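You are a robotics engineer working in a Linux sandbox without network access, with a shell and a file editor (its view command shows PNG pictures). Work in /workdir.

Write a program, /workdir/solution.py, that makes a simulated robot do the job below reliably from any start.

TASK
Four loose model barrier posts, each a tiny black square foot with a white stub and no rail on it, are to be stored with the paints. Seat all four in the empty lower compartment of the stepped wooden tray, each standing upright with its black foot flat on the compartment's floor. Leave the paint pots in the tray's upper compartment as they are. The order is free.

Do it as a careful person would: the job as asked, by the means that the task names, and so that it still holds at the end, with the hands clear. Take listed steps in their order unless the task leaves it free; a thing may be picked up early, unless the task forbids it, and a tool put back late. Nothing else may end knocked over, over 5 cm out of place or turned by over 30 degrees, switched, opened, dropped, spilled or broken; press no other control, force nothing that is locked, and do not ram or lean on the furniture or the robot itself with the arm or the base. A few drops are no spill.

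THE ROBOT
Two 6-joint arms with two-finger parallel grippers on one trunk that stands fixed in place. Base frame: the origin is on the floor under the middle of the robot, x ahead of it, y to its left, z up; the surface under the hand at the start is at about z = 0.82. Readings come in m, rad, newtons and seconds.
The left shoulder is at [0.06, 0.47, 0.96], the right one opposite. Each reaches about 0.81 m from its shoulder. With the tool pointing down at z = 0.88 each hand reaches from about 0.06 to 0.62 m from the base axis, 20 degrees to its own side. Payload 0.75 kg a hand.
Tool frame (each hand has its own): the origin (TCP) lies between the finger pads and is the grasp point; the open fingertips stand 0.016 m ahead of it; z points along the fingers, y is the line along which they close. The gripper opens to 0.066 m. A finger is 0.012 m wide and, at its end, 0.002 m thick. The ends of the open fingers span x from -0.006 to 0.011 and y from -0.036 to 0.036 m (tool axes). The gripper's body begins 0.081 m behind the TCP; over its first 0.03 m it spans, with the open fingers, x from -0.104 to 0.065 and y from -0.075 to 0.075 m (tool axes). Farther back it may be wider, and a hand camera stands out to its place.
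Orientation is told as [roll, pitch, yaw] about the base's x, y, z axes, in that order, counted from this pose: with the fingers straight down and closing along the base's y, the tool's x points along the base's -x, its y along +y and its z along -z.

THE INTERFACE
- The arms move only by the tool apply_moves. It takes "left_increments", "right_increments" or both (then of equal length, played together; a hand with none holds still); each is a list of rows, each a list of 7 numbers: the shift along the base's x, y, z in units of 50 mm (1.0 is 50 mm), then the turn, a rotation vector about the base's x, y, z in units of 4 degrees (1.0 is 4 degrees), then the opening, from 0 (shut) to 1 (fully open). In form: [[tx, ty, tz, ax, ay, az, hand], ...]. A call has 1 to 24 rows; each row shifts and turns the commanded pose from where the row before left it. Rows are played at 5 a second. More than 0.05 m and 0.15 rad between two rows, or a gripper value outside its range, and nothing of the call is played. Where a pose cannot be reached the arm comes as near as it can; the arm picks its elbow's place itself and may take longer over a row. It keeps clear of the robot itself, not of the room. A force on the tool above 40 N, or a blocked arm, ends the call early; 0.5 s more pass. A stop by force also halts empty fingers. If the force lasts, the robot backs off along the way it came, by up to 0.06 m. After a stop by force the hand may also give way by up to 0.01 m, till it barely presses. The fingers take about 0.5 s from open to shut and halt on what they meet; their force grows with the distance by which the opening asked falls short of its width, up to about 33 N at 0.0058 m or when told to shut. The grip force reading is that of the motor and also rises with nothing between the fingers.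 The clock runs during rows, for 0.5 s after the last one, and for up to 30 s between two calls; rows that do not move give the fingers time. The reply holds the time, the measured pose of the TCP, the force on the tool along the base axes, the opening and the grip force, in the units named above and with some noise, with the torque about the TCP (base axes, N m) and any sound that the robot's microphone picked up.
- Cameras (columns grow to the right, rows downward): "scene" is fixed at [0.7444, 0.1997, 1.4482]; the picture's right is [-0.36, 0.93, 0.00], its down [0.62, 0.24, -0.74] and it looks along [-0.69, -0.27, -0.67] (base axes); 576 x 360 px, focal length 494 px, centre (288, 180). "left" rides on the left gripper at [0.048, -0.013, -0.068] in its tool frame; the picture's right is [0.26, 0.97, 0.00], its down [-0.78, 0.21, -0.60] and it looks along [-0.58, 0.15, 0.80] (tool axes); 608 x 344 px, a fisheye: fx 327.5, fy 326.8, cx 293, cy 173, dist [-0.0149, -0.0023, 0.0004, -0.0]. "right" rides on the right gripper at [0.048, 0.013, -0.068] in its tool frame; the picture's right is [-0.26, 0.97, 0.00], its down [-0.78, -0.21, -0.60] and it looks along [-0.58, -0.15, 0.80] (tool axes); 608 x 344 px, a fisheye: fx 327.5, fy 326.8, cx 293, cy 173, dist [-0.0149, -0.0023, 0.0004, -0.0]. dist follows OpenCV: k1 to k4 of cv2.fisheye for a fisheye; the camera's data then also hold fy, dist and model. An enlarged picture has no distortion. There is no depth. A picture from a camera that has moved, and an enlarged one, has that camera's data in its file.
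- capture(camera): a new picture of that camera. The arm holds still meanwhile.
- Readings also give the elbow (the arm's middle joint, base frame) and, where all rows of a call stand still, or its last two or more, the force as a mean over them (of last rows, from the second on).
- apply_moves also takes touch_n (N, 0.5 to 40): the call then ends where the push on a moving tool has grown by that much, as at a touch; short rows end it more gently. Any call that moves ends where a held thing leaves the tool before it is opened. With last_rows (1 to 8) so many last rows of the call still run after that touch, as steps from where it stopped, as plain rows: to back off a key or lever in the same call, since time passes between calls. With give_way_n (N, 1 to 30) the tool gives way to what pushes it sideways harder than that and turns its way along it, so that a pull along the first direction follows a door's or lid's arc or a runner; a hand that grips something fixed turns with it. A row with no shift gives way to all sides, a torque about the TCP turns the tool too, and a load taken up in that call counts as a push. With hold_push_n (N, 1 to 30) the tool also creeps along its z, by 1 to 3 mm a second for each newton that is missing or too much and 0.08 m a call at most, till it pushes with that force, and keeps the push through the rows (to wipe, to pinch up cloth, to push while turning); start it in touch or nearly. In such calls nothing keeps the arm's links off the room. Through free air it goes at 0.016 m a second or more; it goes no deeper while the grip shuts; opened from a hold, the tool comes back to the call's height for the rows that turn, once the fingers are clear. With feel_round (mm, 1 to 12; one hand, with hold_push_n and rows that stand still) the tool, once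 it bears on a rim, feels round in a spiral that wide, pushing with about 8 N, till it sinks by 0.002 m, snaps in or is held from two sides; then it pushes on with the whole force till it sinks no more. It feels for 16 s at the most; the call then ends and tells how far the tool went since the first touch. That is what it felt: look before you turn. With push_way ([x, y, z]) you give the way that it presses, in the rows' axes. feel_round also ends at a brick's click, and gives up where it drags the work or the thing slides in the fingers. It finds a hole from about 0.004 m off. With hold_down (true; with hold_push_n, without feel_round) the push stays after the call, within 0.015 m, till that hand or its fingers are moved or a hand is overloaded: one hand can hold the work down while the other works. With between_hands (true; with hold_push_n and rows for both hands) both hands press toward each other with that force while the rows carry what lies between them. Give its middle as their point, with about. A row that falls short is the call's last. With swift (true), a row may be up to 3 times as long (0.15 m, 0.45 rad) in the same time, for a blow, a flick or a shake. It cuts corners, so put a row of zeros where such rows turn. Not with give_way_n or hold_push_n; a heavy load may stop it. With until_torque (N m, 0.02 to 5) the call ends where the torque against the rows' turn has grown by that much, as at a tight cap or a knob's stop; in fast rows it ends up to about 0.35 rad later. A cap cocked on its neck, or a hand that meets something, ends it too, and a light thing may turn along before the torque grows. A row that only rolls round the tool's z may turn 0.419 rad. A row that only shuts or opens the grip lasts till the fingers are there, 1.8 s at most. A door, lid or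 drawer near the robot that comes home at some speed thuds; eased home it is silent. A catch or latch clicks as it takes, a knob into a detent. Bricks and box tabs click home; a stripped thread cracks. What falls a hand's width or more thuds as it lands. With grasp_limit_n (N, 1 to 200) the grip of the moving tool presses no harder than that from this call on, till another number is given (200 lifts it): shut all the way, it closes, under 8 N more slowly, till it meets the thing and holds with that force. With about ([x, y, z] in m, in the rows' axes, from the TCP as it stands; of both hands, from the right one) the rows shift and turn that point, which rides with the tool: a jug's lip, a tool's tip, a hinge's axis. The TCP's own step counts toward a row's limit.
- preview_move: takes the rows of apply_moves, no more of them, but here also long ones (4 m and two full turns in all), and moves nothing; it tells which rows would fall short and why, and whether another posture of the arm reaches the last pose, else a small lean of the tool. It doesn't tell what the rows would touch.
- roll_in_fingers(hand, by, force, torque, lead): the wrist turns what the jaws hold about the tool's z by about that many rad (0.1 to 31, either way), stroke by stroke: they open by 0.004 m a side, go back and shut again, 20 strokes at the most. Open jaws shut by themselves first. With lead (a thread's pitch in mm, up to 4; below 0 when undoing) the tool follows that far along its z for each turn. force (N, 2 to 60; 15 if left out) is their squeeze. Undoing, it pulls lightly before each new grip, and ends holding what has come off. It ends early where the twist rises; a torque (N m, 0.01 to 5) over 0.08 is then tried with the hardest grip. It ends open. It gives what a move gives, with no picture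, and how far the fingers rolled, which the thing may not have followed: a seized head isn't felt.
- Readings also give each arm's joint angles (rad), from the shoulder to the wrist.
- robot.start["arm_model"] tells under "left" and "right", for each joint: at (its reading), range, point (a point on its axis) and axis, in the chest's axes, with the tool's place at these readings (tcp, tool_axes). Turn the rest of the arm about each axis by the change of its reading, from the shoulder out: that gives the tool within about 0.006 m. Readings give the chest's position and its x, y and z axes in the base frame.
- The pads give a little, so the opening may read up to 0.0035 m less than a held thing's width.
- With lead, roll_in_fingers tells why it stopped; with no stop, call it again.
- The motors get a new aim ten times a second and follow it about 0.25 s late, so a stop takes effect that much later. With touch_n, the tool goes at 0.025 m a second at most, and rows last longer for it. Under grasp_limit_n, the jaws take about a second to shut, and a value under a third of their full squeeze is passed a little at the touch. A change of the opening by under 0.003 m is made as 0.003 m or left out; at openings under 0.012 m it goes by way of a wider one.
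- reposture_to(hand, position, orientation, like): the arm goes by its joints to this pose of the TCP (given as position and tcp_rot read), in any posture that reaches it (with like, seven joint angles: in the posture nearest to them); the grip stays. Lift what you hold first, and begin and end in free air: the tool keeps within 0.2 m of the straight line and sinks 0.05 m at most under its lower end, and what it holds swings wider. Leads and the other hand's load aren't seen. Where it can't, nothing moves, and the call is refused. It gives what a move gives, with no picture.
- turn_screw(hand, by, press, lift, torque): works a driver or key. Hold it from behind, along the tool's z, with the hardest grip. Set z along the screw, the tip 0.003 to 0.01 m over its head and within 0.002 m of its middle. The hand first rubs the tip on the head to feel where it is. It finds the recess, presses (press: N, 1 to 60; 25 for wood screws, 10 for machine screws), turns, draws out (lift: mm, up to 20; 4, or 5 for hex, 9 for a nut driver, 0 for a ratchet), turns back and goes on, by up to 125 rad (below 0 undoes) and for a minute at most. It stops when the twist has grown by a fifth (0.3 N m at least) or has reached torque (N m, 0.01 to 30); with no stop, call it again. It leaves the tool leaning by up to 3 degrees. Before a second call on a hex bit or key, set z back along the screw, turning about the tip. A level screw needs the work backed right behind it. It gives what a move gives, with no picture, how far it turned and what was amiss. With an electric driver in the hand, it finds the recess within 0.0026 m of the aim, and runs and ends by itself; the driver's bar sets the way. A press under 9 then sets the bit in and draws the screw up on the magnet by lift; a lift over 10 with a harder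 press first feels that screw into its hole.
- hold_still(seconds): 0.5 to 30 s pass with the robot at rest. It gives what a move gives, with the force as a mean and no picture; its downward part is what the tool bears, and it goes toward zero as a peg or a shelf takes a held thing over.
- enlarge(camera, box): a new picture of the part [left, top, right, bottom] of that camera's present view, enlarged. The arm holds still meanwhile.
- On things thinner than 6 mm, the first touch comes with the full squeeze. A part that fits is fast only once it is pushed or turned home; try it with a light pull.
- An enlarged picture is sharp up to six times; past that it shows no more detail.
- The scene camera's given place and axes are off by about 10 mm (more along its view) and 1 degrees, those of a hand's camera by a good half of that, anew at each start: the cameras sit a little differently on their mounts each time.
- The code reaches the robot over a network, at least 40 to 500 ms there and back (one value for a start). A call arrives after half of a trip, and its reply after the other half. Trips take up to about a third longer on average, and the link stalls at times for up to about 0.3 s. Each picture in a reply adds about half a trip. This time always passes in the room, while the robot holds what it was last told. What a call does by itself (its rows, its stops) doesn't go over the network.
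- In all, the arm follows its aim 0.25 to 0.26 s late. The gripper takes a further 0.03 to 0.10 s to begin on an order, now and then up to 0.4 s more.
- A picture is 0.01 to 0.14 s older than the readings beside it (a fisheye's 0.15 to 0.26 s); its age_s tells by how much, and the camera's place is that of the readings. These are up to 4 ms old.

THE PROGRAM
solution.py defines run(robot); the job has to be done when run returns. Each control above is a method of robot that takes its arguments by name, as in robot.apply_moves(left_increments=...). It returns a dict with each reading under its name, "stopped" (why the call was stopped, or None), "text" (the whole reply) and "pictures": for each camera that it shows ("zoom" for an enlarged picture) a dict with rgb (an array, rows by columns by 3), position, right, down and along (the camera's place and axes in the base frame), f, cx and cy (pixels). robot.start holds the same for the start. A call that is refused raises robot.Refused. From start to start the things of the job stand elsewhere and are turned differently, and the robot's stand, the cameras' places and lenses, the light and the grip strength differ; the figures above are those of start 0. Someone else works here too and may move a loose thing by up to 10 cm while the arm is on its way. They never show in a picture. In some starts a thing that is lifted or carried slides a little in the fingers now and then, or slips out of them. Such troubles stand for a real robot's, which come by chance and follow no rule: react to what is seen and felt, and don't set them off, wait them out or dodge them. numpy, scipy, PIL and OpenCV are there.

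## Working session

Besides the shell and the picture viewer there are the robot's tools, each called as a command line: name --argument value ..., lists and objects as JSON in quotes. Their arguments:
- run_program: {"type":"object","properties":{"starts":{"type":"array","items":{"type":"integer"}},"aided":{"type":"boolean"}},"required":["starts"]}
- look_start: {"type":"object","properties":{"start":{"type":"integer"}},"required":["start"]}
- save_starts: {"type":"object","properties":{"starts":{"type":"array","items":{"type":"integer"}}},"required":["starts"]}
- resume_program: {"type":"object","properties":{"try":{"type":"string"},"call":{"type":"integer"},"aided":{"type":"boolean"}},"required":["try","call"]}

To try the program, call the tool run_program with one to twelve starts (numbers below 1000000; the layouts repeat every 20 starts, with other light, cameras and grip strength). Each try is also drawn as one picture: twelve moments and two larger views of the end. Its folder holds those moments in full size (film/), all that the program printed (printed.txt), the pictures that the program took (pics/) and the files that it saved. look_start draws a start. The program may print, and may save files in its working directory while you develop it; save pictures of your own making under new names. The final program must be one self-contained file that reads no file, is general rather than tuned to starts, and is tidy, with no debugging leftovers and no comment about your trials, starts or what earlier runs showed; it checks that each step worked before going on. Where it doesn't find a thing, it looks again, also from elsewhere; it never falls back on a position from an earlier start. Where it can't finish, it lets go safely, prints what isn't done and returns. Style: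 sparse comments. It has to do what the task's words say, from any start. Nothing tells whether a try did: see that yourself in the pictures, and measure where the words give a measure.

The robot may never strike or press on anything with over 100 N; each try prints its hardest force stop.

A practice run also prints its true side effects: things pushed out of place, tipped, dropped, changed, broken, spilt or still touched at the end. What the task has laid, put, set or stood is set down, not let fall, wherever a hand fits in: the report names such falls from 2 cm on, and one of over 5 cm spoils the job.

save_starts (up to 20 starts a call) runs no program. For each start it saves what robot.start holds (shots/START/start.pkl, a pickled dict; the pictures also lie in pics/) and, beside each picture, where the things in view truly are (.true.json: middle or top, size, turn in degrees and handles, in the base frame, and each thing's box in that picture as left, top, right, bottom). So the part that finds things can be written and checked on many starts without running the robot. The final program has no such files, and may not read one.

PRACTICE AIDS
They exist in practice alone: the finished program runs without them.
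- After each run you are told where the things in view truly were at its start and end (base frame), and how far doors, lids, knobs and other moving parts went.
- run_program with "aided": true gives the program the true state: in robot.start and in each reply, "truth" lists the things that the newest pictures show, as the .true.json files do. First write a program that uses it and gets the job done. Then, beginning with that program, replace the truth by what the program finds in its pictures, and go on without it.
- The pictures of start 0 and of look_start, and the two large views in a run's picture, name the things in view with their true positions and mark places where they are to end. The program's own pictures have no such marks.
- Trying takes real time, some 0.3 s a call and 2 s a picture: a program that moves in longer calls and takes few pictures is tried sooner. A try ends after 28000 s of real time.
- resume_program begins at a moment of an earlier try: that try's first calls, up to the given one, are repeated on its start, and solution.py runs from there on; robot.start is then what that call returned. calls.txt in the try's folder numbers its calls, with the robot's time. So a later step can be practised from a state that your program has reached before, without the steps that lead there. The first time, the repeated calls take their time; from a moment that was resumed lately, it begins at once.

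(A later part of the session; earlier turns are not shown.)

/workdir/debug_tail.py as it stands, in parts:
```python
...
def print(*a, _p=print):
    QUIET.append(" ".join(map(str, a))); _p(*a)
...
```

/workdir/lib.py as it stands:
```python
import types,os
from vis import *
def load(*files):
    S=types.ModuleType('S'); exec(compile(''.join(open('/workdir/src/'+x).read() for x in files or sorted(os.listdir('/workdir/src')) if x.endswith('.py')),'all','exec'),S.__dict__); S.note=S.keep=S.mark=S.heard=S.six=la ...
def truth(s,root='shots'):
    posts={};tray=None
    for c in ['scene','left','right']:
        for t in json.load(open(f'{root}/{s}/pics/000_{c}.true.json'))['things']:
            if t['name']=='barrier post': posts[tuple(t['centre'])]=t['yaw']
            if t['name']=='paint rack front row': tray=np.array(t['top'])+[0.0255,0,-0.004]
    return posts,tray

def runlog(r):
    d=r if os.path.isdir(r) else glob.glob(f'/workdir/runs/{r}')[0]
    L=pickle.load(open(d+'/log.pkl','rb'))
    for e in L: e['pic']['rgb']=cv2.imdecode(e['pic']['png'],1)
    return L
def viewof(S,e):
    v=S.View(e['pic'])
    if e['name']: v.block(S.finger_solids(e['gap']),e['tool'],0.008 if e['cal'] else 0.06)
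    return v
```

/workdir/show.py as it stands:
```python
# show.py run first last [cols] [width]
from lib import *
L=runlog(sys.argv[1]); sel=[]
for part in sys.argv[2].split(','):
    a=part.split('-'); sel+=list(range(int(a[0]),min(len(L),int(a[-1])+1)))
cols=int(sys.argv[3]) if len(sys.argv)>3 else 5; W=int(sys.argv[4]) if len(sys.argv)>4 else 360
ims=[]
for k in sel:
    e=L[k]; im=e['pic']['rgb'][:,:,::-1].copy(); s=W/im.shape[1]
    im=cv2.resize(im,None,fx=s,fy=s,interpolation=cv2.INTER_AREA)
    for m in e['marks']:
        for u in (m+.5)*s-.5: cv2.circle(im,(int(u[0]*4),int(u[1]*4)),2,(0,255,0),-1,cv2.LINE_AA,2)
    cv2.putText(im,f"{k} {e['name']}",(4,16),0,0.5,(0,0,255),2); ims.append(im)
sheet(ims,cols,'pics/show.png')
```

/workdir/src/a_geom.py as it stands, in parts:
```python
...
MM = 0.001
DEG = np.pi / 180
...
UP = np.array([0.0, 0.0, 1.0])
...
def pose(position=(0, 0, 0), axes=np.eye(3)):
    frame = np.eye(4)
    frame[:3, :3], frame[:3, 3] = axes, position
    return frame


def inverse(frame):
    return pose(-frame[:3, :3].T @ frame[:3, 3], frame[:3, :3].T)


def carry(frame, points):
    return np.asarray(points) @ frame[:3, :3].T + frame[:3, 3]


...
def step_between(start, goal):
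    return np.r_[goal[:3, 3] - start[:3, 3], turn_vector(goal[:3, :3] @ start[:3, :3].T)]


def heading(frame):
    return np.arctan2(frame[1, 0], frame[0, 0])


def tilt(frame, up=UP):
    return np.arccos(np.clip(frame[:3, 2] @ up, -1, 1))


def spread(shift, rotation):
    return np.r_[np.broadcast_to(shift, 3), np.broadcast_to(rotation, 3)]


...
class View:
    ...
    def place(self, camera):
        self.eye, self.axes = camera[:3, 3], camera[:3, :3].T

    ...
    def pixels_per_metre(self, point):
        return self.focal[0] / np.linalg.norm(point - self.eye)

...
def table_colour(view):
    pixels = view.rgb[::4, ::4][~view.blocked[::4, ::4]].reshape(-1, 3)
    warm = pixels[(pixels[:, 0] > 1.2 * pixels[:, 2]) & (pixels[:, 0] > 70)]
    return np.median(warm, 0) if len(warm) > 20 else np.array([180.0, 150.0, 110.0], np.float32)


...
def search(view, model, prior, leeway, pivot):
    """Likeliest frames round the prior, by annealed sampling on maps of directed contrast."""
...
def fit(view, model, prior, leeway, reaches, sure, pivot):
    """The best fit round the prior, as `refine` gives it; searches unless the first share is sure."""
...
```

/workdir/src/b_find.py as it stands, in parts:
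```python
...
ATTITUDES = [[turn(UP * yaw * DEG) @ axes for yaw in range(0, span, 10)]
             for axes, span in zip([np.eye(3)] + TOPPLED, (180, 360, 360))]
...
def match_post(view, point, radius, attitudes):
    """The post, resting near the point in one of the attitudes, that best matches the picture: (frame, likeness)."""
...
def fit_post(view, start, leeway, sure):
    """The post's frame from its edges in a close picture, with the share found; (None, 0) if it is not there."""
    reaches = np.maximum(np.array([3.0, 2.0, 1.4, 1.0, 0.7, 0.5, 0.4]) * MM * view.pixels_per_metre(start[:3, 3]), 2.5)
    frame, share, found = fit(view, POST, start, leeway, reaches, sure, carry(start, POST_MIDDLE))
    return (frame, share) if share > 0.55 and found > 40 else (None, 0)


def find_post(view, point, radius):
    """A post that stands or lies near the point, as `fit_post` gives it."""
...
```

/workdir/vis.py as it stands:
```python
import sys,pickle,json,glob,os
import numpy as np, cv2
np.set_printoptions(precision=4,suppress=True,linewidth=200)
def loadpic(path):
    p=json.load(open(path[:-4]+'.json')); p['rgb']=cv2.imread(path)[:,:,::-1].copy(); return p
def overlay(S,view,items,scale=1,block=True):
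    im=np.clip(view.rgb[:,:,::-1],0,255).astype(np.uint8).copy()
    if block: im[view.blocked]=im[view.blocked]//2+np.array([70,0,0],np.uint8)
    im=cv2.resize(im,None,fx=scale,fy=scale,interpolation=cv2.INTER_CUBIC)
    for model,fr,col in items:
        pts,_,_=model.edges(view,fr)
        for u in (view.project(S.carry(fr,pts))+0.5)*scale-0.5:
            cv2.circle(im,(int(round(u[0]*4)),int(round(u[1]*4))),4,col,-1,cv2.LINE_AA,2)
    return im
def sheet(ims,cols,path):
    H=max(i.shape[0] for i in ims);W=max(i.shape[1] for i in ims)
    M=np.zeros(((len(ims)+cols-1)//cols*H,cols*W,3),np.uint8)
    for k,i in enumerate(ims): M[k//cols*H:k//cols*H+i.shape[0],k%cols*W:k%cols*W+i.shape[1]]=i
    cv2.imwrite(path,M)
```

```bash
cd /workdir; for s in 0 1 10 13; do echo == $s; grep "survey\|choose\|Looking\|!!\|While" runs/015_start$s/notes.txt | cut -c1-150; done; grep -B12 -A8 "not seen between" runs/015_start13/notes.txt | cut -c1-150
```

```text
== 0
48s v10 survey <342 164 820 h11 t0.0> <264 -137 820 h90 t0.0> <251 -97 820 h56 t0.0> <198 -64 820 h126 t0.0>
48s v10 choose <342 164 820 h11 t0.0> 1.8 left lean 24 narrow False
Looking again: a post is not where it was expected.
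96s v18 survey <285 197 820 h16 t0.0> <249 -97 820 h56 t0.0> <265 -138 820 h90 t0.0> <193 -64 820 h126 t0.0>
96s v18 choose <285 197 820 h16 t0.0> 0.4 left lean 18 narrow False
149s v29 choose <249 -97 820 h56 t0.0> 0.4 right lean 12 narrow False
194s v40 choose <265 -138 820 h90 t0.0> 1.2 right lean 18 narrow False
248s v51 choose <193 -64 820 h126 t0.0> 2.1 left lean 12 narrow False
310s v67 survey <365 30 824 h-2 t0.0> <367 80 824 h-1 t0.0> <365 -58 824 h-2 t0.0> <365 -96 824 h-2 t0.0>
== 1
66s v12 survey <330 -126 820 h63 t0.0> <294 35 820 h25 t0.0> <373 200 820 h93 t0.0> <386 -182 820 h71 t0.0>
66s v12 choose <330 -126 820 h63 t0.0> 0.4 right lean 18 narrow False
112s v22 choose <294 35 820 h25 t0.0> 0.4 left lean 18 narrow False
Looking again: a post is not where it was expected.
153s v29 survey <332 2 820 h38 t0.0> <372 201 820 h93 t0.0> <463 -90 824 h0 t0.0> <387 -182 820 h71 t0.0>
153s v29 choose <332 2 820 h38 t0.0> 0.4 left lean 18 narrow False
Looking again: a post is not where it was expected.
227s v37 survey <333 2 820 h37 t0.0> <371 200 820 h93 t0.0> <465 -90 824 h-0 t0.0> <387 -182 820 h71 t0.0>
227s v37 choose <333 2 820 h37 t0.0> 0.5 left lean 12 narrow False
273s v49 choose <371 200 820 h93 t0.0> 1.4 left lean 18 narrow False
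307s v59 choose <387 -182 820 h71 t0.0> 1.3 right lean 18 narrow False
375s v75 survey <463 -52 824 h-0 t0.0> <465 -90 824 h-0 t0.0> <463 86 824 h-0 t0.0> <465 35 824 h0 t0.0>
== 10
63s v12 survey <339 150 820 h30 t0.0> <316 95 820 h72 t0.0> <299 -8 820 h7 t0.0> <450 -188 820 h91 t0.0>
63s v12 choose <339 150 820 h30 t0.0> 0.4 left lean 18 narrow False
Looking again: a post is not where it was expected.
114s v20 survey <314 92 820 h74 t0.0> <358 93 820 h33 t0.0> <299 -10 820 h9 t0.0> <450 -189 820 h90 t0.0>
114s v20 choose <314 92 820 h74 t0.0> 0.4 left lean 18 narrow False
154s v30 choose <358 93 820 h33 t0.0> 1.2 left lean 18 narrow False
182s v40 choose <299 -10 820 h9 t0.0> 0.4 right lean 18 narrow False
224s v50 choose <450 -189 820 h90 t0.0> 1.2 right lean 18 narrow False
298s v67 survey <423 -85 824 h-1 t0.0> <422 89 824 h-1 t0.0> <422 42 824 h-1 t0.0> <421 -36 824 h-1 t0.0>
== 13
37s v9 survey <340 -123 820 h37 t0.0> <324 13 820 h-5 t0.0> <347 78 820 h148 t0.0> <271 3 820 h147 t0.0>
37s v9 choose <340 -123 820 h37 t0.0> 0.4 right lean 18 narrow False
Looking again: a post is not where it was expected.
86s v16 survey <271 3 820 h147 t0.0> <323 14 820 h-5 t0.0> <287 -37 820 h39 t0.0> <347 78 820 h148 t0.0>
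86s v16 choose <271 3 820 h147 t0.0> 0.4 left lean 18 narrow False
133s v26 choose <323 14 820 h-5 t0.0> 0.4 right lean 18 narrow False
173s v37 choose <287 -37 820 h39 t0.0> 1.1 right lean 18 narrow False
Looking again: the post is not seen between the fingers.
245s v51 survey <287 -38 820 h39 t0.0> <416 -97 824 h0 t0.0> <347 77 820 h148 t0.0> <417 81 824 h0 t0.0>
245s v51 choose <287 -38 820 h39 t0.0> 1.2 left lean 18 narrow False
306s v61 choose <347 77 820 h148 t0.0> 2.2 left lean 24 narrow False
364s v78 survey <415 -97 824 h-0 t0.0> <416 41 824 h0 t0.0> <416 1 824 h-0 t0.0> <417 82 824 h0 t0.0>
191s v41   held 0.66 [1.1 -0.1 -0.7 0.1 -0.4 -0.0] gap 0.0104
191s v41 target <-27 -50 4 h0 t0.0> 1.1
191s v41   convey 0 2
196s v42   anchor 0.89 change [0.8 0.0 -0.2 0.6 0.6 0.4] error [-6.8 -9.3 -1.1 0.4 1.4 -2.1]
196s v43   held 0.66 [0.0 0.0 -0.0 -0.1 0.1 0.0] gap 0.0104
201s v44   anchor 0.81 change [-0.1 0.0 -0.1 0.0 -0.1 -0.1] error [-6.9 -9.3 -1.1 0.4 1.3 -2.2]
201s v45   convey 0.035 2
209s v45   down [0.6 -1.3 -1.8 -0.1 -0.2 -0.3] [2.7, 4.1, 6.5]
210s v45   down [-0.3 0.1 -0.4 0.0 -0.0 0.1] [1.0, 3.8, 6.4]
211s v45   down [0.2 0.3 2.5 0.1 -0.2 -0.1] [1.1, 3.0, 8.8]
212s v45   down [0.6 0.5 2.8 0.2 -0.1 0.1] [0.0, 0.0, 11.1]
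213s v45   down [0.5 1.5 3.1 0.3 -0.2 0.1] [-2.0, -5.3, 14.3]
Looking again: the post is not seen between the fingers.
223s v46   anchor 0.79 change [0.4 1.8 6.0 -0.6 0.3 0.7] error [-6.5 -7.4 4.9 -0.1 1.7 -1.5]
223s v47   spot [289 -38 820] <287 -38 825 h39 t0.4>
223s v48   spot [417 -97 824] <416 -97 826 h0 t0.6>
245s v49   anchor 0.75 change [1.1 -1.2 8.9 0.0 0.6 -1.2] error [-5.0 0.2 7.3 0.2 3.5 -0.7]
245s v50   spot [349  77 820] <347 77 823 h148 t0.2>
245s v51   spot [418  81 824] <417 81 826 h0 t0.4>
245s v51 survey <287 -38 820 h39 t0.0> <416 -97 824 h0 t0.0> <347 77 820 h148 t0.0> <417 81 824 h0 t0.0>
245s v51 choose <287 -38 820 h39 t0.0> 1.2 left lean 18 narrow False
```

```bash
cd /workdir && python3 show.py runs/015_start13 40,41,43,45 4 450; cp pics/show.png pics/a.png; python3 show.py runs/015_start1 23,30,38,39 4 450; python3 - <<'E'
import cv2,numpy as np
cv2.imwrite('/workdir/pics/show.png',np.vstack([cv2.imread('/workdir/pics/a.png'),cv2.imread('/workdir/pics/show.png')]))
E
grep -h " held " runs/015_*/notes.txt | awk '{print $4}' | sort -n | uniq -c | head -20
```

```text
      2 0.61
      4 0.64
      2 0.65
      2 0.66
      2 0.67
      7 0.68
      3 0.69
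      3 0.7
      6 0.71
      3 0.72
      6 0.73
      3 0.74
      6 0.75
      2 0.76
      1 0.77
      3 0.78
      3 0.79
      5 0.8
      7 0.81
      4 0.82
```

View /workdir/pics/show.png

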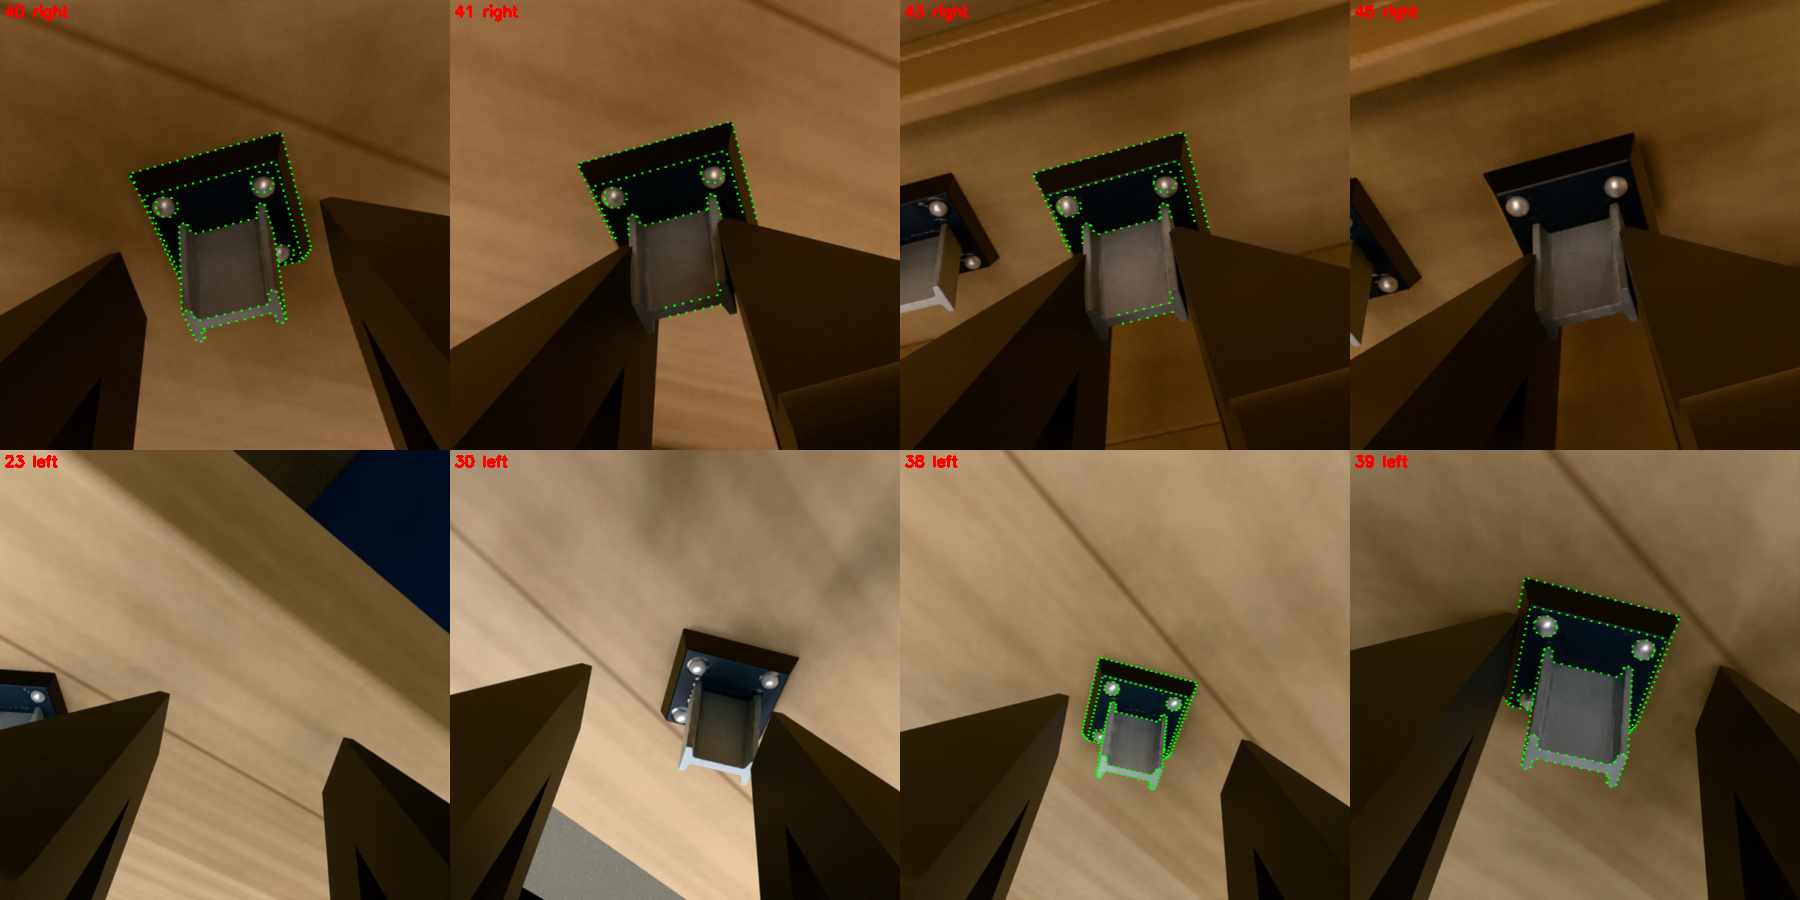

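```bash
cd /workdir && grep "v2[2-9] \|v3[0-9] " runs/015_start1/notes.txt | cut -c1-140; cat > q20.py <<'E'
from lib import *
import time
S=load(); MM=1e-3; DEG=np.pi/180
def f(x): return None if x is None else f"<{x[0,3]*1e3:.0f} {x[1,3]*1e3:.0f} {x[2,3]*1e3:.0f} h{np.degrees(S.heading(x)):.0f} t{np.degrees(S.tilt(x)):.0f}>"
L=runlog('runs/015_start1'); e=L[30]; v=viewof(S,e); p=np.r_[e['point'][:2],0.82]; print(p)
for dz in (0,0.006,0.012,0.018):
    m,l=S.match_post(v,p+[0,0,dz],0.02,S.ATTITUDES[0]); fr,sh=S.fit_post(v,m,S.spread(6*MM,4*DEG),0); print(dz,round(l,2),f(m),f(fr),round(sh,2))
print(S.find_post(v,p,0.02))
L=runlog('runs/015_start13')
v=viewof(S,L[40]); fr,sh=S.find_post(v,np.r_[L[40]['point'][:2],0.82],0.01)
held=S.inverse(L[40]['tool'])@fr
for k in (41,43,45):
    e=L[k]; v=viewof(S,e); v.place(S.inverse(e['tool'])@S.pose(v.eye,v.axes.T)); v.up=S.UP@e['tool'][:3,:3]
    reaches=np.maximum(np.array([3.0, 2.0, 1.4, 1.0, 0.7, 0.5, 0.4]) * MM * v.pixels_per_metre(held[:3,3]), 2.5)
    ff,share,found=S.fit(v,S.POST,held,S.spread(np.array([4, 0.7, 4]) * MM, np.array([1, 12, 1]) * DEG),reaches,0.72,S.carry(held,S.POST_MIDDLE))
    print(share,found,np.round(S.step_between(held,ff)/S.spread(MM,DEG),1),S.table_colour(v)); held=ff
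E
python3 q20.py
```

```text
112s v22   sight 0.86 [1.9 1.7 0.9 0.0 0.3 -0.3]
112s v22 choose <294 35 820 h25 t0.0> 0.4 left lean 18 narrow False
133s v24   anchor 0.77 change [2.2 -0.0 5.9 -1.1 -1.0 -0.1] error [1.0 3.1 8.6 2.6 -0.7 -2.6]
133s v25   spot [336   1 820] <332 2 825 h38 t0.6>
133s v26   spot [375 202 820] <371 201 823 h93 t0.9>
133s v27   spot [467 -92 824] <463 -90 827 h0 t0.7>
153s v28   anchor 0.86 change [-1.2 1.7 6.5 0.2 0.2 1.1] error [-10.2 -7.4 2.9 0.2 2.9 -0.8]
153s v29   spot [ 388 -182  820] <387 -182 822 h71 t0.3>
153s v29 survey <332 2 820 h38 t0.0> <372 201 820 h93 t0.0> <463 -90 824 h0 t0.0> <387 -182 820 h71 t0.0>
153s v29 choose <332 2 820 h38 t0.0> 0.4 left lean 18 narrow False
199s v31   anchor 0.77 change [-1.0 0.6 -1.2 0.1 0.4 0.2] error [-0.0 3.6 7.3 2.7 -0.3 -2.4]
199s v32   spot [335   2 820] <333 2 825 h37 t0.7>
212s v33   anchor 0.8 change [-1.1 1.7 -2.1 0.7 0.7 -0.7] error [-1.1 5.3 5.2 3.4 0.4 -3.1]
212s v34   spot [374 200 820] <371 200 825 h93 t0.7>
227s v35   anchor 0.95 change [1.3 1.4 -0.6 -0.4 0.1 -0.0] error [-8.9 -6.0 2.3 -0.3 3.0 -0.8]
227s v36   spot [465 -90 824] <465 -90 826 h-0 t0.2>
227s v37   spot [ 388 -183  820] <387 -182 822 h71 t0.5>
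227s v37 survey <333 2 820 h37 t0.0> <371 200 820 h93 t0.0> <465 -90 824 h-0 t0.0> <387 -182 820 h71 t0.0>
227s v37 choose <333 2 820 h37 t0.0> 0.5 left lean 12 narrow False
244s v38   sight 0.92 [4.1 5.5 1.6 0.7 1.2 -0.3]
250s v39   sight 0.71 [0.6 0.5 0.6 -0.2 -0.1 -0.6]
250s v39   miss [-2.7 -3.1 -6.4 0.9 0.0 0.2]
[0.3324 0.0018 0.82  ]
0 0.61 <337 -5 820 h130 t0> None 0
0.006 0.65 <339 -1 826 h40 t0> <343 2 831 h39 t1> 0.85
0.012 0.69 <344 4 832 h40 t0> <343 2 831 h39 t1> 0.86
0.018 0.72 <348 8 838 h40 t0> <343 2 831 h39 t1> 0.87
(None, 0)
0.6508980666308843 87 [ 2.3 -0.4 -0.5  0.2 -0.3  0.2] [142. 101.  58.]
0.6549889548391828 92 [ 0.   0.  -0.1 -0.1  0.   0.1] [106.  73.  30.]
0.5430395094335012 85 [-0.  -0.  -0.1 -0.1 -0.3 -0. ] [102.  69.  24.]
```

```bash
cd /workdir && python3 - <<'E'
import glob,re,numpy as np
first=[];n=[];pl=[];fin=[];downs=[]
for f in sorted(glob.glob('runs/015_*/notes.txt')+glob.glob('runs/01[34]_*/printed.txt')):
    state=None
    for l in open(f):
        v=re.search(r'\[(.*?)\]',l)
        if 'choose' in l: state='reach'; c=0
        elif 'shut' in l: state='held'; n.append(c); c=0
        elif ' miss ' in l:
            v=[float(x) for x in v.group(1).split()]
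            if state=='reach':
                if c==0: first.append(v)
            elif c==0: pl.append(v)
            elif c==1: fin.append(v)
            c+=1
np.set_printoptions(precision=1,suppress=True)
for name,a in (('first reach',first),('above slot',pl),('landed',fin)):
    print(name,len(a)); print(np.percentile(a,[0,5,50,95,100],axis=0))
print(np.bincount(n))
E
```

```text
first reach 57
[[-3.2 -3.1 -6.4 -0.7 -0.7 -0.8]
 [-2.1 -1.8 -1.4 -0.5 -0.5 -0.4]
 [ 0.1  0.3  0.8  0.   0.   0. ]
 [ 2.   2.9  3.5  0.6  0.6  0.5]
 [ 3.6  3.   5.   0.9  0.8  0.8]]
above slot 43
[[ -1.8  -4.8 -11.8  -0.6  -0.8  -0.6]
 [ -1.2  -2.6 -11.   -0.3  -0.5  -0.5]
 [  0.5   0.1  -8.2   0.    0.2   0. ]
 [  2.2   2.9  -5.8   0.5   1.    0.6]
 [  3.    3.2  -1.3   0.7   1.2   0.8]]
landed 43
[[-3.2 -3.7 -3.7 -0.8 -0.5 -0.6]
 [-2.2 -2.6 -1.4 -0.5 -0.1 -0.5]
 [-0.9  0.  -0.8  0.   0.3  0. ]
 [ 0.9  2.4 -0.3  0.7  0.7  0.4]
 [ 1.4  3.4  0.1  0.7  0.9  0.5]]
[ 0 30 23  3  0  1]
```

```bash
cd /workdir && wc -l src/*.py && cat src/a_geom.py
```

```text
  340 src/a_geom.py
  178 src/b_find.py
  174 src/c_arm.py
   80 src/d_plan.py
  363 src/e_job.py
 1135 total
"""Stands four model barrier posts in the lower compartment of the paint tray.

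The hand cameras fit solid models of the fingers, a post and the tray to their pictures, so
every fine move is measured between the fingertips and the thing itself.
"""
import itertools

import cv2
import numpy as np
from scipy.ndimage import maximum_filter
from scipy.spatial import ConvexHull
from scipy.spatial.transform import Rotation

MM = 0.001
DEG = np.pi / 180
TABLE_Z = 0.82
UP = np.array([0.0, 0.0, 1.0])
TOOL_DOWN = np.diag([-1.0, 1.0, -1.0])


# ---------------------------------------------------------------- poses

def unit(v):
    return v / np.maximum(np.linalg.norm(v, axis=-1, keepdims=True), 1e-12)


def turn(vector):
    return Rotation.from_rotvec(vector).as_matrix()


def turn_vector(matrix):
    return Rotation.from_matrix(matrix).as_rotvec()


def pose(position=(0, 0, 0), axes=np.eye(3)):
    frame = np.eye(4)
    frame[:3, :3], frame[:3, 3] = axes, position
    return frame


def inverse(frame):
    return pose(-frame[:3, :3].T @ frame[:3, 3], frame[:3, :3].T)


def carry(frame, points):
    return np.asarray(points) @ frame[:3, :3].T + frame[:3, 3]


def nudged(frame, step, pivot=None):
    """The frame turned by step[3:] about the pivot (its origin if none) and shifted by step[:3]."""
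    pivot = frame[:3, 3] if pivot is None else pivot
    axes = turn(step[3:])
    return pose(axes @ (frame[:3, 3] - pivot) + pivot + step[:3], axes @ frame[:3, :3])


def step_between(start, goal):
    return np.r_[goal[:3, 3] - start[:3, 3], turn_vector(goal[:3, :3] @ start[:3, :3].T)]


def heading(frame):
    return np.arctan2(frame[1, 0], frame[0, 0])


def tilt(frame, up=UP):
    return np.arccos(np.clip(frame[:3, 2] @ up, -1, 1))


def spread(shift, rotation):
    return np.r_[np.broadcast_to(shift, 3), np.broadcast_to(rotation, 3)]


# ---------------------------------------------------------------- pictures

class View:
    """A picture with its camera; `blocked` marks the pixels that the fingers cover."""

    def __init__(self, picture):
        self.rgb = np.asarray(picture["rgb"], np.float32)
        self.eye = np.array(picture["position"], float)
        axes = np.array([picture["right"], picture["down"], picture["along"]], float)
        self.axes = Rotation.from_matrix(axes).as_matrix()
        self.focal = np.array([picture["f"], picture.get("fy", picture["f"])], float)
        self.centre = np.array([picture["cx"], picture["cy"]], float) - 0.5
        self.dist = np.array(picture["dist"], float) if picture.get("model") == "fisheye" else None
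        self.size = np.array(self.rgb.shape[1::-1])
        self.blocked = np.zeros(self.rgb.shape[:2], bool)
        self.up = UP

    def place(self, camera):
        self.eye, self.axes = camera[:3, 3], camera[:3, :3].T

    def _stretch(self, angle):
        return 1 + sum(k * angle ** (2 * i + 2) for i, k in enumerate(self.dist))

    def project(self, points):
        local = (np.asarray(points) - self.eye) @ self.axes.T
        if self.dist is None:
            scale = 1 / np.maximum(local[..., 2], 1e-4)
        else:
            radius = np.maximum(np.hypot(local[..., 0], local[..., 1]), 1e-9)
            angle = np.arctan2(radius, local[..., 2])
            scale = angle * self._stretch(angle) / radius
        return local[..., :2] * scale[..., None] * self.focal + self.centre

    def rays(self, pixels):
        flat = (np.asarray(pixels, float) - self.centre) / self.focal
        ahead = np.ones(flat.shape[:-1] + (1,))
        if self.dist is not None:
            angle = radius = np.maximum(np.linalg.norm(flat, axis=-1, keepdims=True), 1e-9)
            for _ in range(4):
                angle = radius / self._stretch(angle)
            flat, ahead = flat / radius * np.sin(angle), np.cos(angle)
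        return unit(np.concatenate([flat, ahead], -1)) @ self.axes

    def on_level(self, pixels, z):
        rays = self.rays(pixels)
        return self.eye + rays * ((z - self.eye[2]) / np.minimum(rays[..., 2:], -1e-3))

    def shows(self, pixels, margin=1):
        inside = np.all((pixels >= margin) & (pixels <= self.size - 1 - margin), -1)
        index = np.clip(np.round(pixels), 0, self.size - 1).astype(int)
        return inside & ~self.blocked[index[..., 1], index[..., 0]]

    def pixels_per_metre(self, point):
        return self.focal[0] / np.linalg.norm(point - self.eye)

    def blurred(self, sigma):
        return cv2.GaussianBlur(self.rgb, (0, 0), sigma) if sigma > 0.3 else self.rgb

    def block(self, solids, frame, margin):
        mask = self.blocked.astype(np.uint8)
        for corners in solids:
            pairs = np.array(list(itertools.combinations(carry(frame, corners), 2)))
            points = np.concatenate([pairs[:, 0] * k + pairs[:, 1] * (1 - k) for k in (0, 0.5, 1)])
            pixels = np.clip(self.project(points), -20000, 20000).astype(np.int32)
            outline = cv2.convexHull(pixels)
            cv2.fillConvexPoly(mask, outline, 1)
            cv2.polylines(mask, [outline], True, 1, max(1, int(2 * margin * self.focal[0])))
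        self.blocked = mask > 0


def sample(image, pixels):
    pixels = np.asarray(pixels, np.float32)
    return cv2.remap(image, pixels[..., 0], pixels[..., 1], cv2.INTER_LINEAR,
                     borderMode=cv2.BORDER_REPLICATE)


# ---------------------------------------------------------------- solid models

class Model:
    """Convex solids, each (corners, top colour, side colour); colours are relative to the table's."""

    def __init__(self, solids, spacing, any_edge=0.0):
        self.any_edge = any_edge  # the weight of edges in other colours, as in the hand's shadow
        self.corners = np.concatenate([solid[0] for solid in solids])
        self.solids, points, tangents = [], [], []
        for corners, top, side in solids:
            hull = ConvexHull(corners)
            planes = np.unique(np.round(hull.equations, 7), axis=0)
            self.solids.append((planes, top, side))
            for face, others in enumerate(hull.neighbors):
                for k, other in enumerate(others):
                    if other < face or hull.equations[face, :3] @ hull.equations[other, :3] > 0.9999:
                        continue
                    a, b = corners[np.delete(hull.simplices[face], k)]
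                    count = max(1, int(round(np.linalg.norm(b - a) / spacing)))
                    points.append(a + np.outer((np.arange(count) + 0.5) / count, b - a))
                    tangents.append(np.tile(unit(b - a), (count, 1)))
        self.points, self.tangents = np.concatenate(points), np.concatenate(tangents)

    def cast(self, frame, view, rays):
        """Depth and colour that each ray of the view meets."""
        origin, rays, up = carry(inverse(frame), view.eye), rays @ frame[:3, :3], view.up @ frame[:3, :3]
        depth, colour = np.full(len(rays), np.inf), np.ones((len(rays), 3))
        for planes, top, side in self.solids:
            colours = np.where((planes[:, :3] @ up > 0.8)[:, None], top, side)
            slope = rays @ planes[:, :3].T
            reach = -(planes[:, :3] @ origin + planes[:, 3]) / np.where(slope == 0, 1e-12, slope)
            entries = np.where(slope < 0, reach, -np.inf)
            entry = entries.max(1)
            hit = (entry < np.where(slope >= 0, reach, np.inf).min(1)) & (entry > 0) & (entry < depth)
            depth[hit], colour[hit] = entry[hit], colours[entries[hit].argmax(1)]
        return depth, colour

    def distance(self, frame, points, far=20 * MM):
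        """A lower bound of the distance from the solids to the nearest of the points."""
        local = carry(inverse(frame), points)
        local = local[np.all((local > self.corners.min(0) - far) & (local < self.corners.max(0) + far), 1)]
        return min((local @ planes[:, :3].T + planes[:, 3]).max(1).min(initial=far) for planes, *_ in self.solids)

    def edges(self, view, frame):
        """Visible edge points, their directions, and the change of colour across each."""
        pixels, normals = edge_pixels(view, frame, self.points, self.tangents)
        keep = np.flatnonzero(view.shows(pixels, 3))
        lines = carry(frame, self.points[keep]) - view.eye
        keep = keep[self.cast(frame, view, unit(lines))[0] > np.linalg.norm(lines, axis=1) - 0.2 * MM]
        aside = normals[keep] * 0.15 * MM * view.pixels_per_metre(frame[:3, 3])
        before, after = (self.cast(frame, view, view.rays(pixels[keep] + s * aside))[1] for s in (-1, 1))
        change = np.nan_to_num(after - before)
        marked = np.linalg.norm(change, axis=1) > 0.15
        return self.points[keep[marked]], self.tangents[keep[marked]], change[marked]


def edge_pixels(view, frame, points, tangents):
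    pixels = view.project(carry(frame, points))
    along = unit(view.project(carry(frame, points + 1e-5 * tangents)) - pixels)
    return pixels, np.stack([-along[:, 1], along[:, 0]], 1)


def pixel_rates(view, frame, points, pivot):
    """How the points' pixels move with each of the six parts of a nudge."""
    here = view.project(carry(frame, points))
    moved = [view.project(carry(nudged(frame, step, pivot), points)) for step in 1e-5 * np.eye(6)]
    return (np.stack(moved, -1) - here[..., None]) / 1e-5


def edge_offsets(image, pixels, normals, change, reach, any_edge):
    """Offset along each normal to the likeliest edge of the expected colours, and its relative strength."""
    taps = np.linspace(-reach, reach, 25)
    gap = max(0.8, reach / 6)
    along = normals[:, ::-1] * [1, -1]
    lines = pixels[:, None] + taps[:, None] * normals[:, None]
    ahead, behind = (sum(sample(image, lines + (s * gap * normals + k * 1.5 * along)[:, None])
                         for k in (-1, 0, 1)) / 3 for s in (1, -1))
    response = np.einsum("ntc,nc->nt", ahead - behind, change) / np.sum(change ** 2, 1)[:, None]
    response = np.maximum(response, any_edge * np.linalg.norm(ahead - behind, axis=2))
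    peaks = (response[:, 1:-1] >= response[:, :-2]) & (response[:, 1:-1] > response[:, 2:])
    merit = np.where(peaks, np.maximum(response[:, 1:-1], 0), 0) * np.exp(-(taps[1:-1] / reach) ** 2)
    best, rows = merit.argmax(1) + 1, np.arange(len(pixels))
    left, top, right = (response[rows, best + k] for k in (-1, 0, 1))
    fraction = np.clip(0.5 * (left - right) / np.minimum(left - 2 * top + right, -1e-9), -0.5, 0.5)
    return taps[best] + fraction * (taps[1] - taps[0]), np.where(merit.max(1) > 0, top, 0)


def table_colour(view):
    pixels = view.rgb[::4, ::4][~view.blocked[::4, ::4]].reshape(-1, 3)
    warm = pixels[(pixels[:, 0] > 1.2 * pixels[:, 2]) & (pixels[:, 0] > 70)]
    return np.median(warm, 0) if len(warm) > 20 else np.array([180.0, 150.0, 110.0], np.float32)


def refine(view, model, frame, prior, leeway, reaches, pivot):
    """Fits the frame to the picture's edges, held to the prior by the leeway of each of its six parts.

    Returns the frame, the share of the expected edges that were found, and their number.
    """
    light = table_colour(view)
    share, found = 0.0, 0
    for reach in reaches:
        points, tangents, change = model.edges(view, frame)
        if len(points) < 12:
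            return frame, 0.0, 0
        pixels, normals = edge_pixels(view, frame, points, tangents)
        image = view.blurred(max(0.7, reach / 8)) / light
        offsets, strength = edge_offsets(image, pixels, normals, change, reach, model.any_edge)
        rates = np.einsum("nk,nkj->nj", normals, pixel_rates(view, frame, points, pivot))
        trust = np.clip(strength / 0.25, 0, 1) ** 2
        drift = np.r_[carry(frame @ inverse(prior), pivot) - pivot, step_between(prior, frame)[3:]]
        step = np.zeros(6)
        for width in reach * np.array([1.0, 0.5, 0.3, 0.2, 0.2]):
            weighted = rates.T * trust / (1 + ((offsets - rates @ step) / width) ** 2) ** 2 / (3 * width) ** 2
            step = np.linalg.solve(weighted @ rates + np.diag(leeway ** -2.0), weighted @ offsets - drift / leeway ** 2)
        frame = nudged(frame, step, pivot)
        agrees = (strength > 0.1) & (np.abs(offsets - rates @ step) < 0.35 * reach)
        share, found = np.average(agrees, weights=np.linalg.norm(change, axis=1)), int(agrees.sum())
    return frame, share, found


def block_of(x, y, z):
    return np.array(list(itertools.product(x, y, z)), float) * MM


def frustum(centre, radii, heights, sides):
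    angles = (np.arange(sides) + 0.5) * 2 * np.pi / sides
    return MM * np.array([[centre[0] + r * np.cos(a), centre[1] + r * np.sin(a), z]
                          for r, z in zip(radii, heights) for a in angles])


def search(view, model, prior, leeway, pivot):
    """Likeliest frames round the prior, by annealed sampling on maps of directed contrast."""
    points, tangents, change = model.edges(view, prior)
    contrast = change[:, 1:].sum(1)
    keep = np.flatnonzero(np.abs(contrast) > 0.25)
    keep = keep[::max(1, len(keep) // 120)]
    if len(keep) < 12:
        return []
    normals = edge_pixels(view, prior, points[keep], tangents[keep])[1] * np.sign(contrast[keep])[:, None]
    bins = np.round(np.arctan2(normals[:, 1], normals[:, 0]) / (np.pi / 8)).astype(int) % 16
    levers = carry(prior, points[keep]) - pivot
    rates = pixel_rates(view, prior, points[keep], pivot) * leeway
    shaping = np.einsum("nki,nkj->ij", rates, rates) / len(rates)
    grey = np.log(view.blurred(1.0)[..., 1:].mean(2) + 25)
    gx, gy = (cv2.Sobel(grey, cv2.CV_32F, *order) / 8 for order in ((1, 0), (0, 1)))
    size = np.hypot(gx, gy) + 1e-6
    maps = [np.minimum(size / 0.03, 1) * np.maximum((gx * np.cos(a) + gy * np.sin(a)) / size, 0) ** 12
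            for a in np.arange(16) * np.pi / 8]
    random = np.random.default_rng(0)
    trials = random.normal(size=(12000, 6))
    for width in np.geomspace(max(3.0, np.sqrt(np.trace(shaping)) / 4), 1.5, 7):
        kernel = np.ones((2 * int(width) + 1,) * 2, np.uint8)
        soft = np.array([cv2.GaussianBlur(cv2.dilate(m.astype(np.float32), kernel), (0, 0), width / 2) for m in maps])
        soft -= soft[:, ~view.blocked].mean(1)[:, None, None]
        soft[:, view.blocked] = soft[:, [0, -1]] = soft[:, :, [0, -1]] = 0.1
        steps = trials * leeway
        pixels = view.project(levers @ turn(-steps[:, 3:]) + (pivot + steps[:, :3])[:, None])
        at = np.clip(pixels + 0.5, 0, view.size - 1).astype(np.int32)
        scores = soft[bins, at[..., 1], at[..., 0]].mean(1) - 0.004 * np.sum(trials ** 2, 1)
        best, leaders = trials[np.argsort(-scores)[:1500]], []
        while len(best) and len(leaders) < 40:
            leaders.append(best[0])
            best = best[np.einsum("ni,ij,nj->n", best - best[0], shaping, best - best[0]) > width ** 2]
        jitter = np.linalg.cholesky(np.linalg.inv(shaping / (0.5 * width) ** 2 + 4 * np.eye(6)))
        trials = np.repeat(leaders, 100, 0)
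        trials = np.r_[leaders, trials + random.normal(size=trials.shape) @ jitter.T]
    return [nudged(prior, leader * leeway, pivot) for leader in leaders[:4]]


def ranked(finds):
    return sorted(finds, key=lambda find: -find[1])


def best_of(finds):
    return ranked(finds)[0]


def fit(view, model, prior, leeway, reaches, sure, pivot):
    """The best fit round the prior, as `refine` gives it; searches unless the first share is sure."""
    best = refine(view, model, prior, prior, leeway, reaches, pivot)
    if best[1] < sure:
        others = [refine(view, model, start, prior, leeway, reaches, pivot)
                  for start in search(view, model, prior, leeway, pivot)]
        best = best_of([best] + others)
    return best


def finger_solids(gap):
    """Both fingers in the tool frame, each as a tapered end and a base."""
    sections = [(0, -1.6, 8.5, 0, 1.65), (53, -19, 19.1, 4, 25), (62, -25, 28, 4, 26), (76, -25, 28, 4, 26)]
    return [MM * np.array([(x, side * (gap / 2 / MM + y), 16 - rise)
                           for rise, *span in sections[k:k + n] for x in span[:2] for y in span[2:]])
            for k, n in ((0, 2), (1, 3)) for side in (-1, 1)]
```

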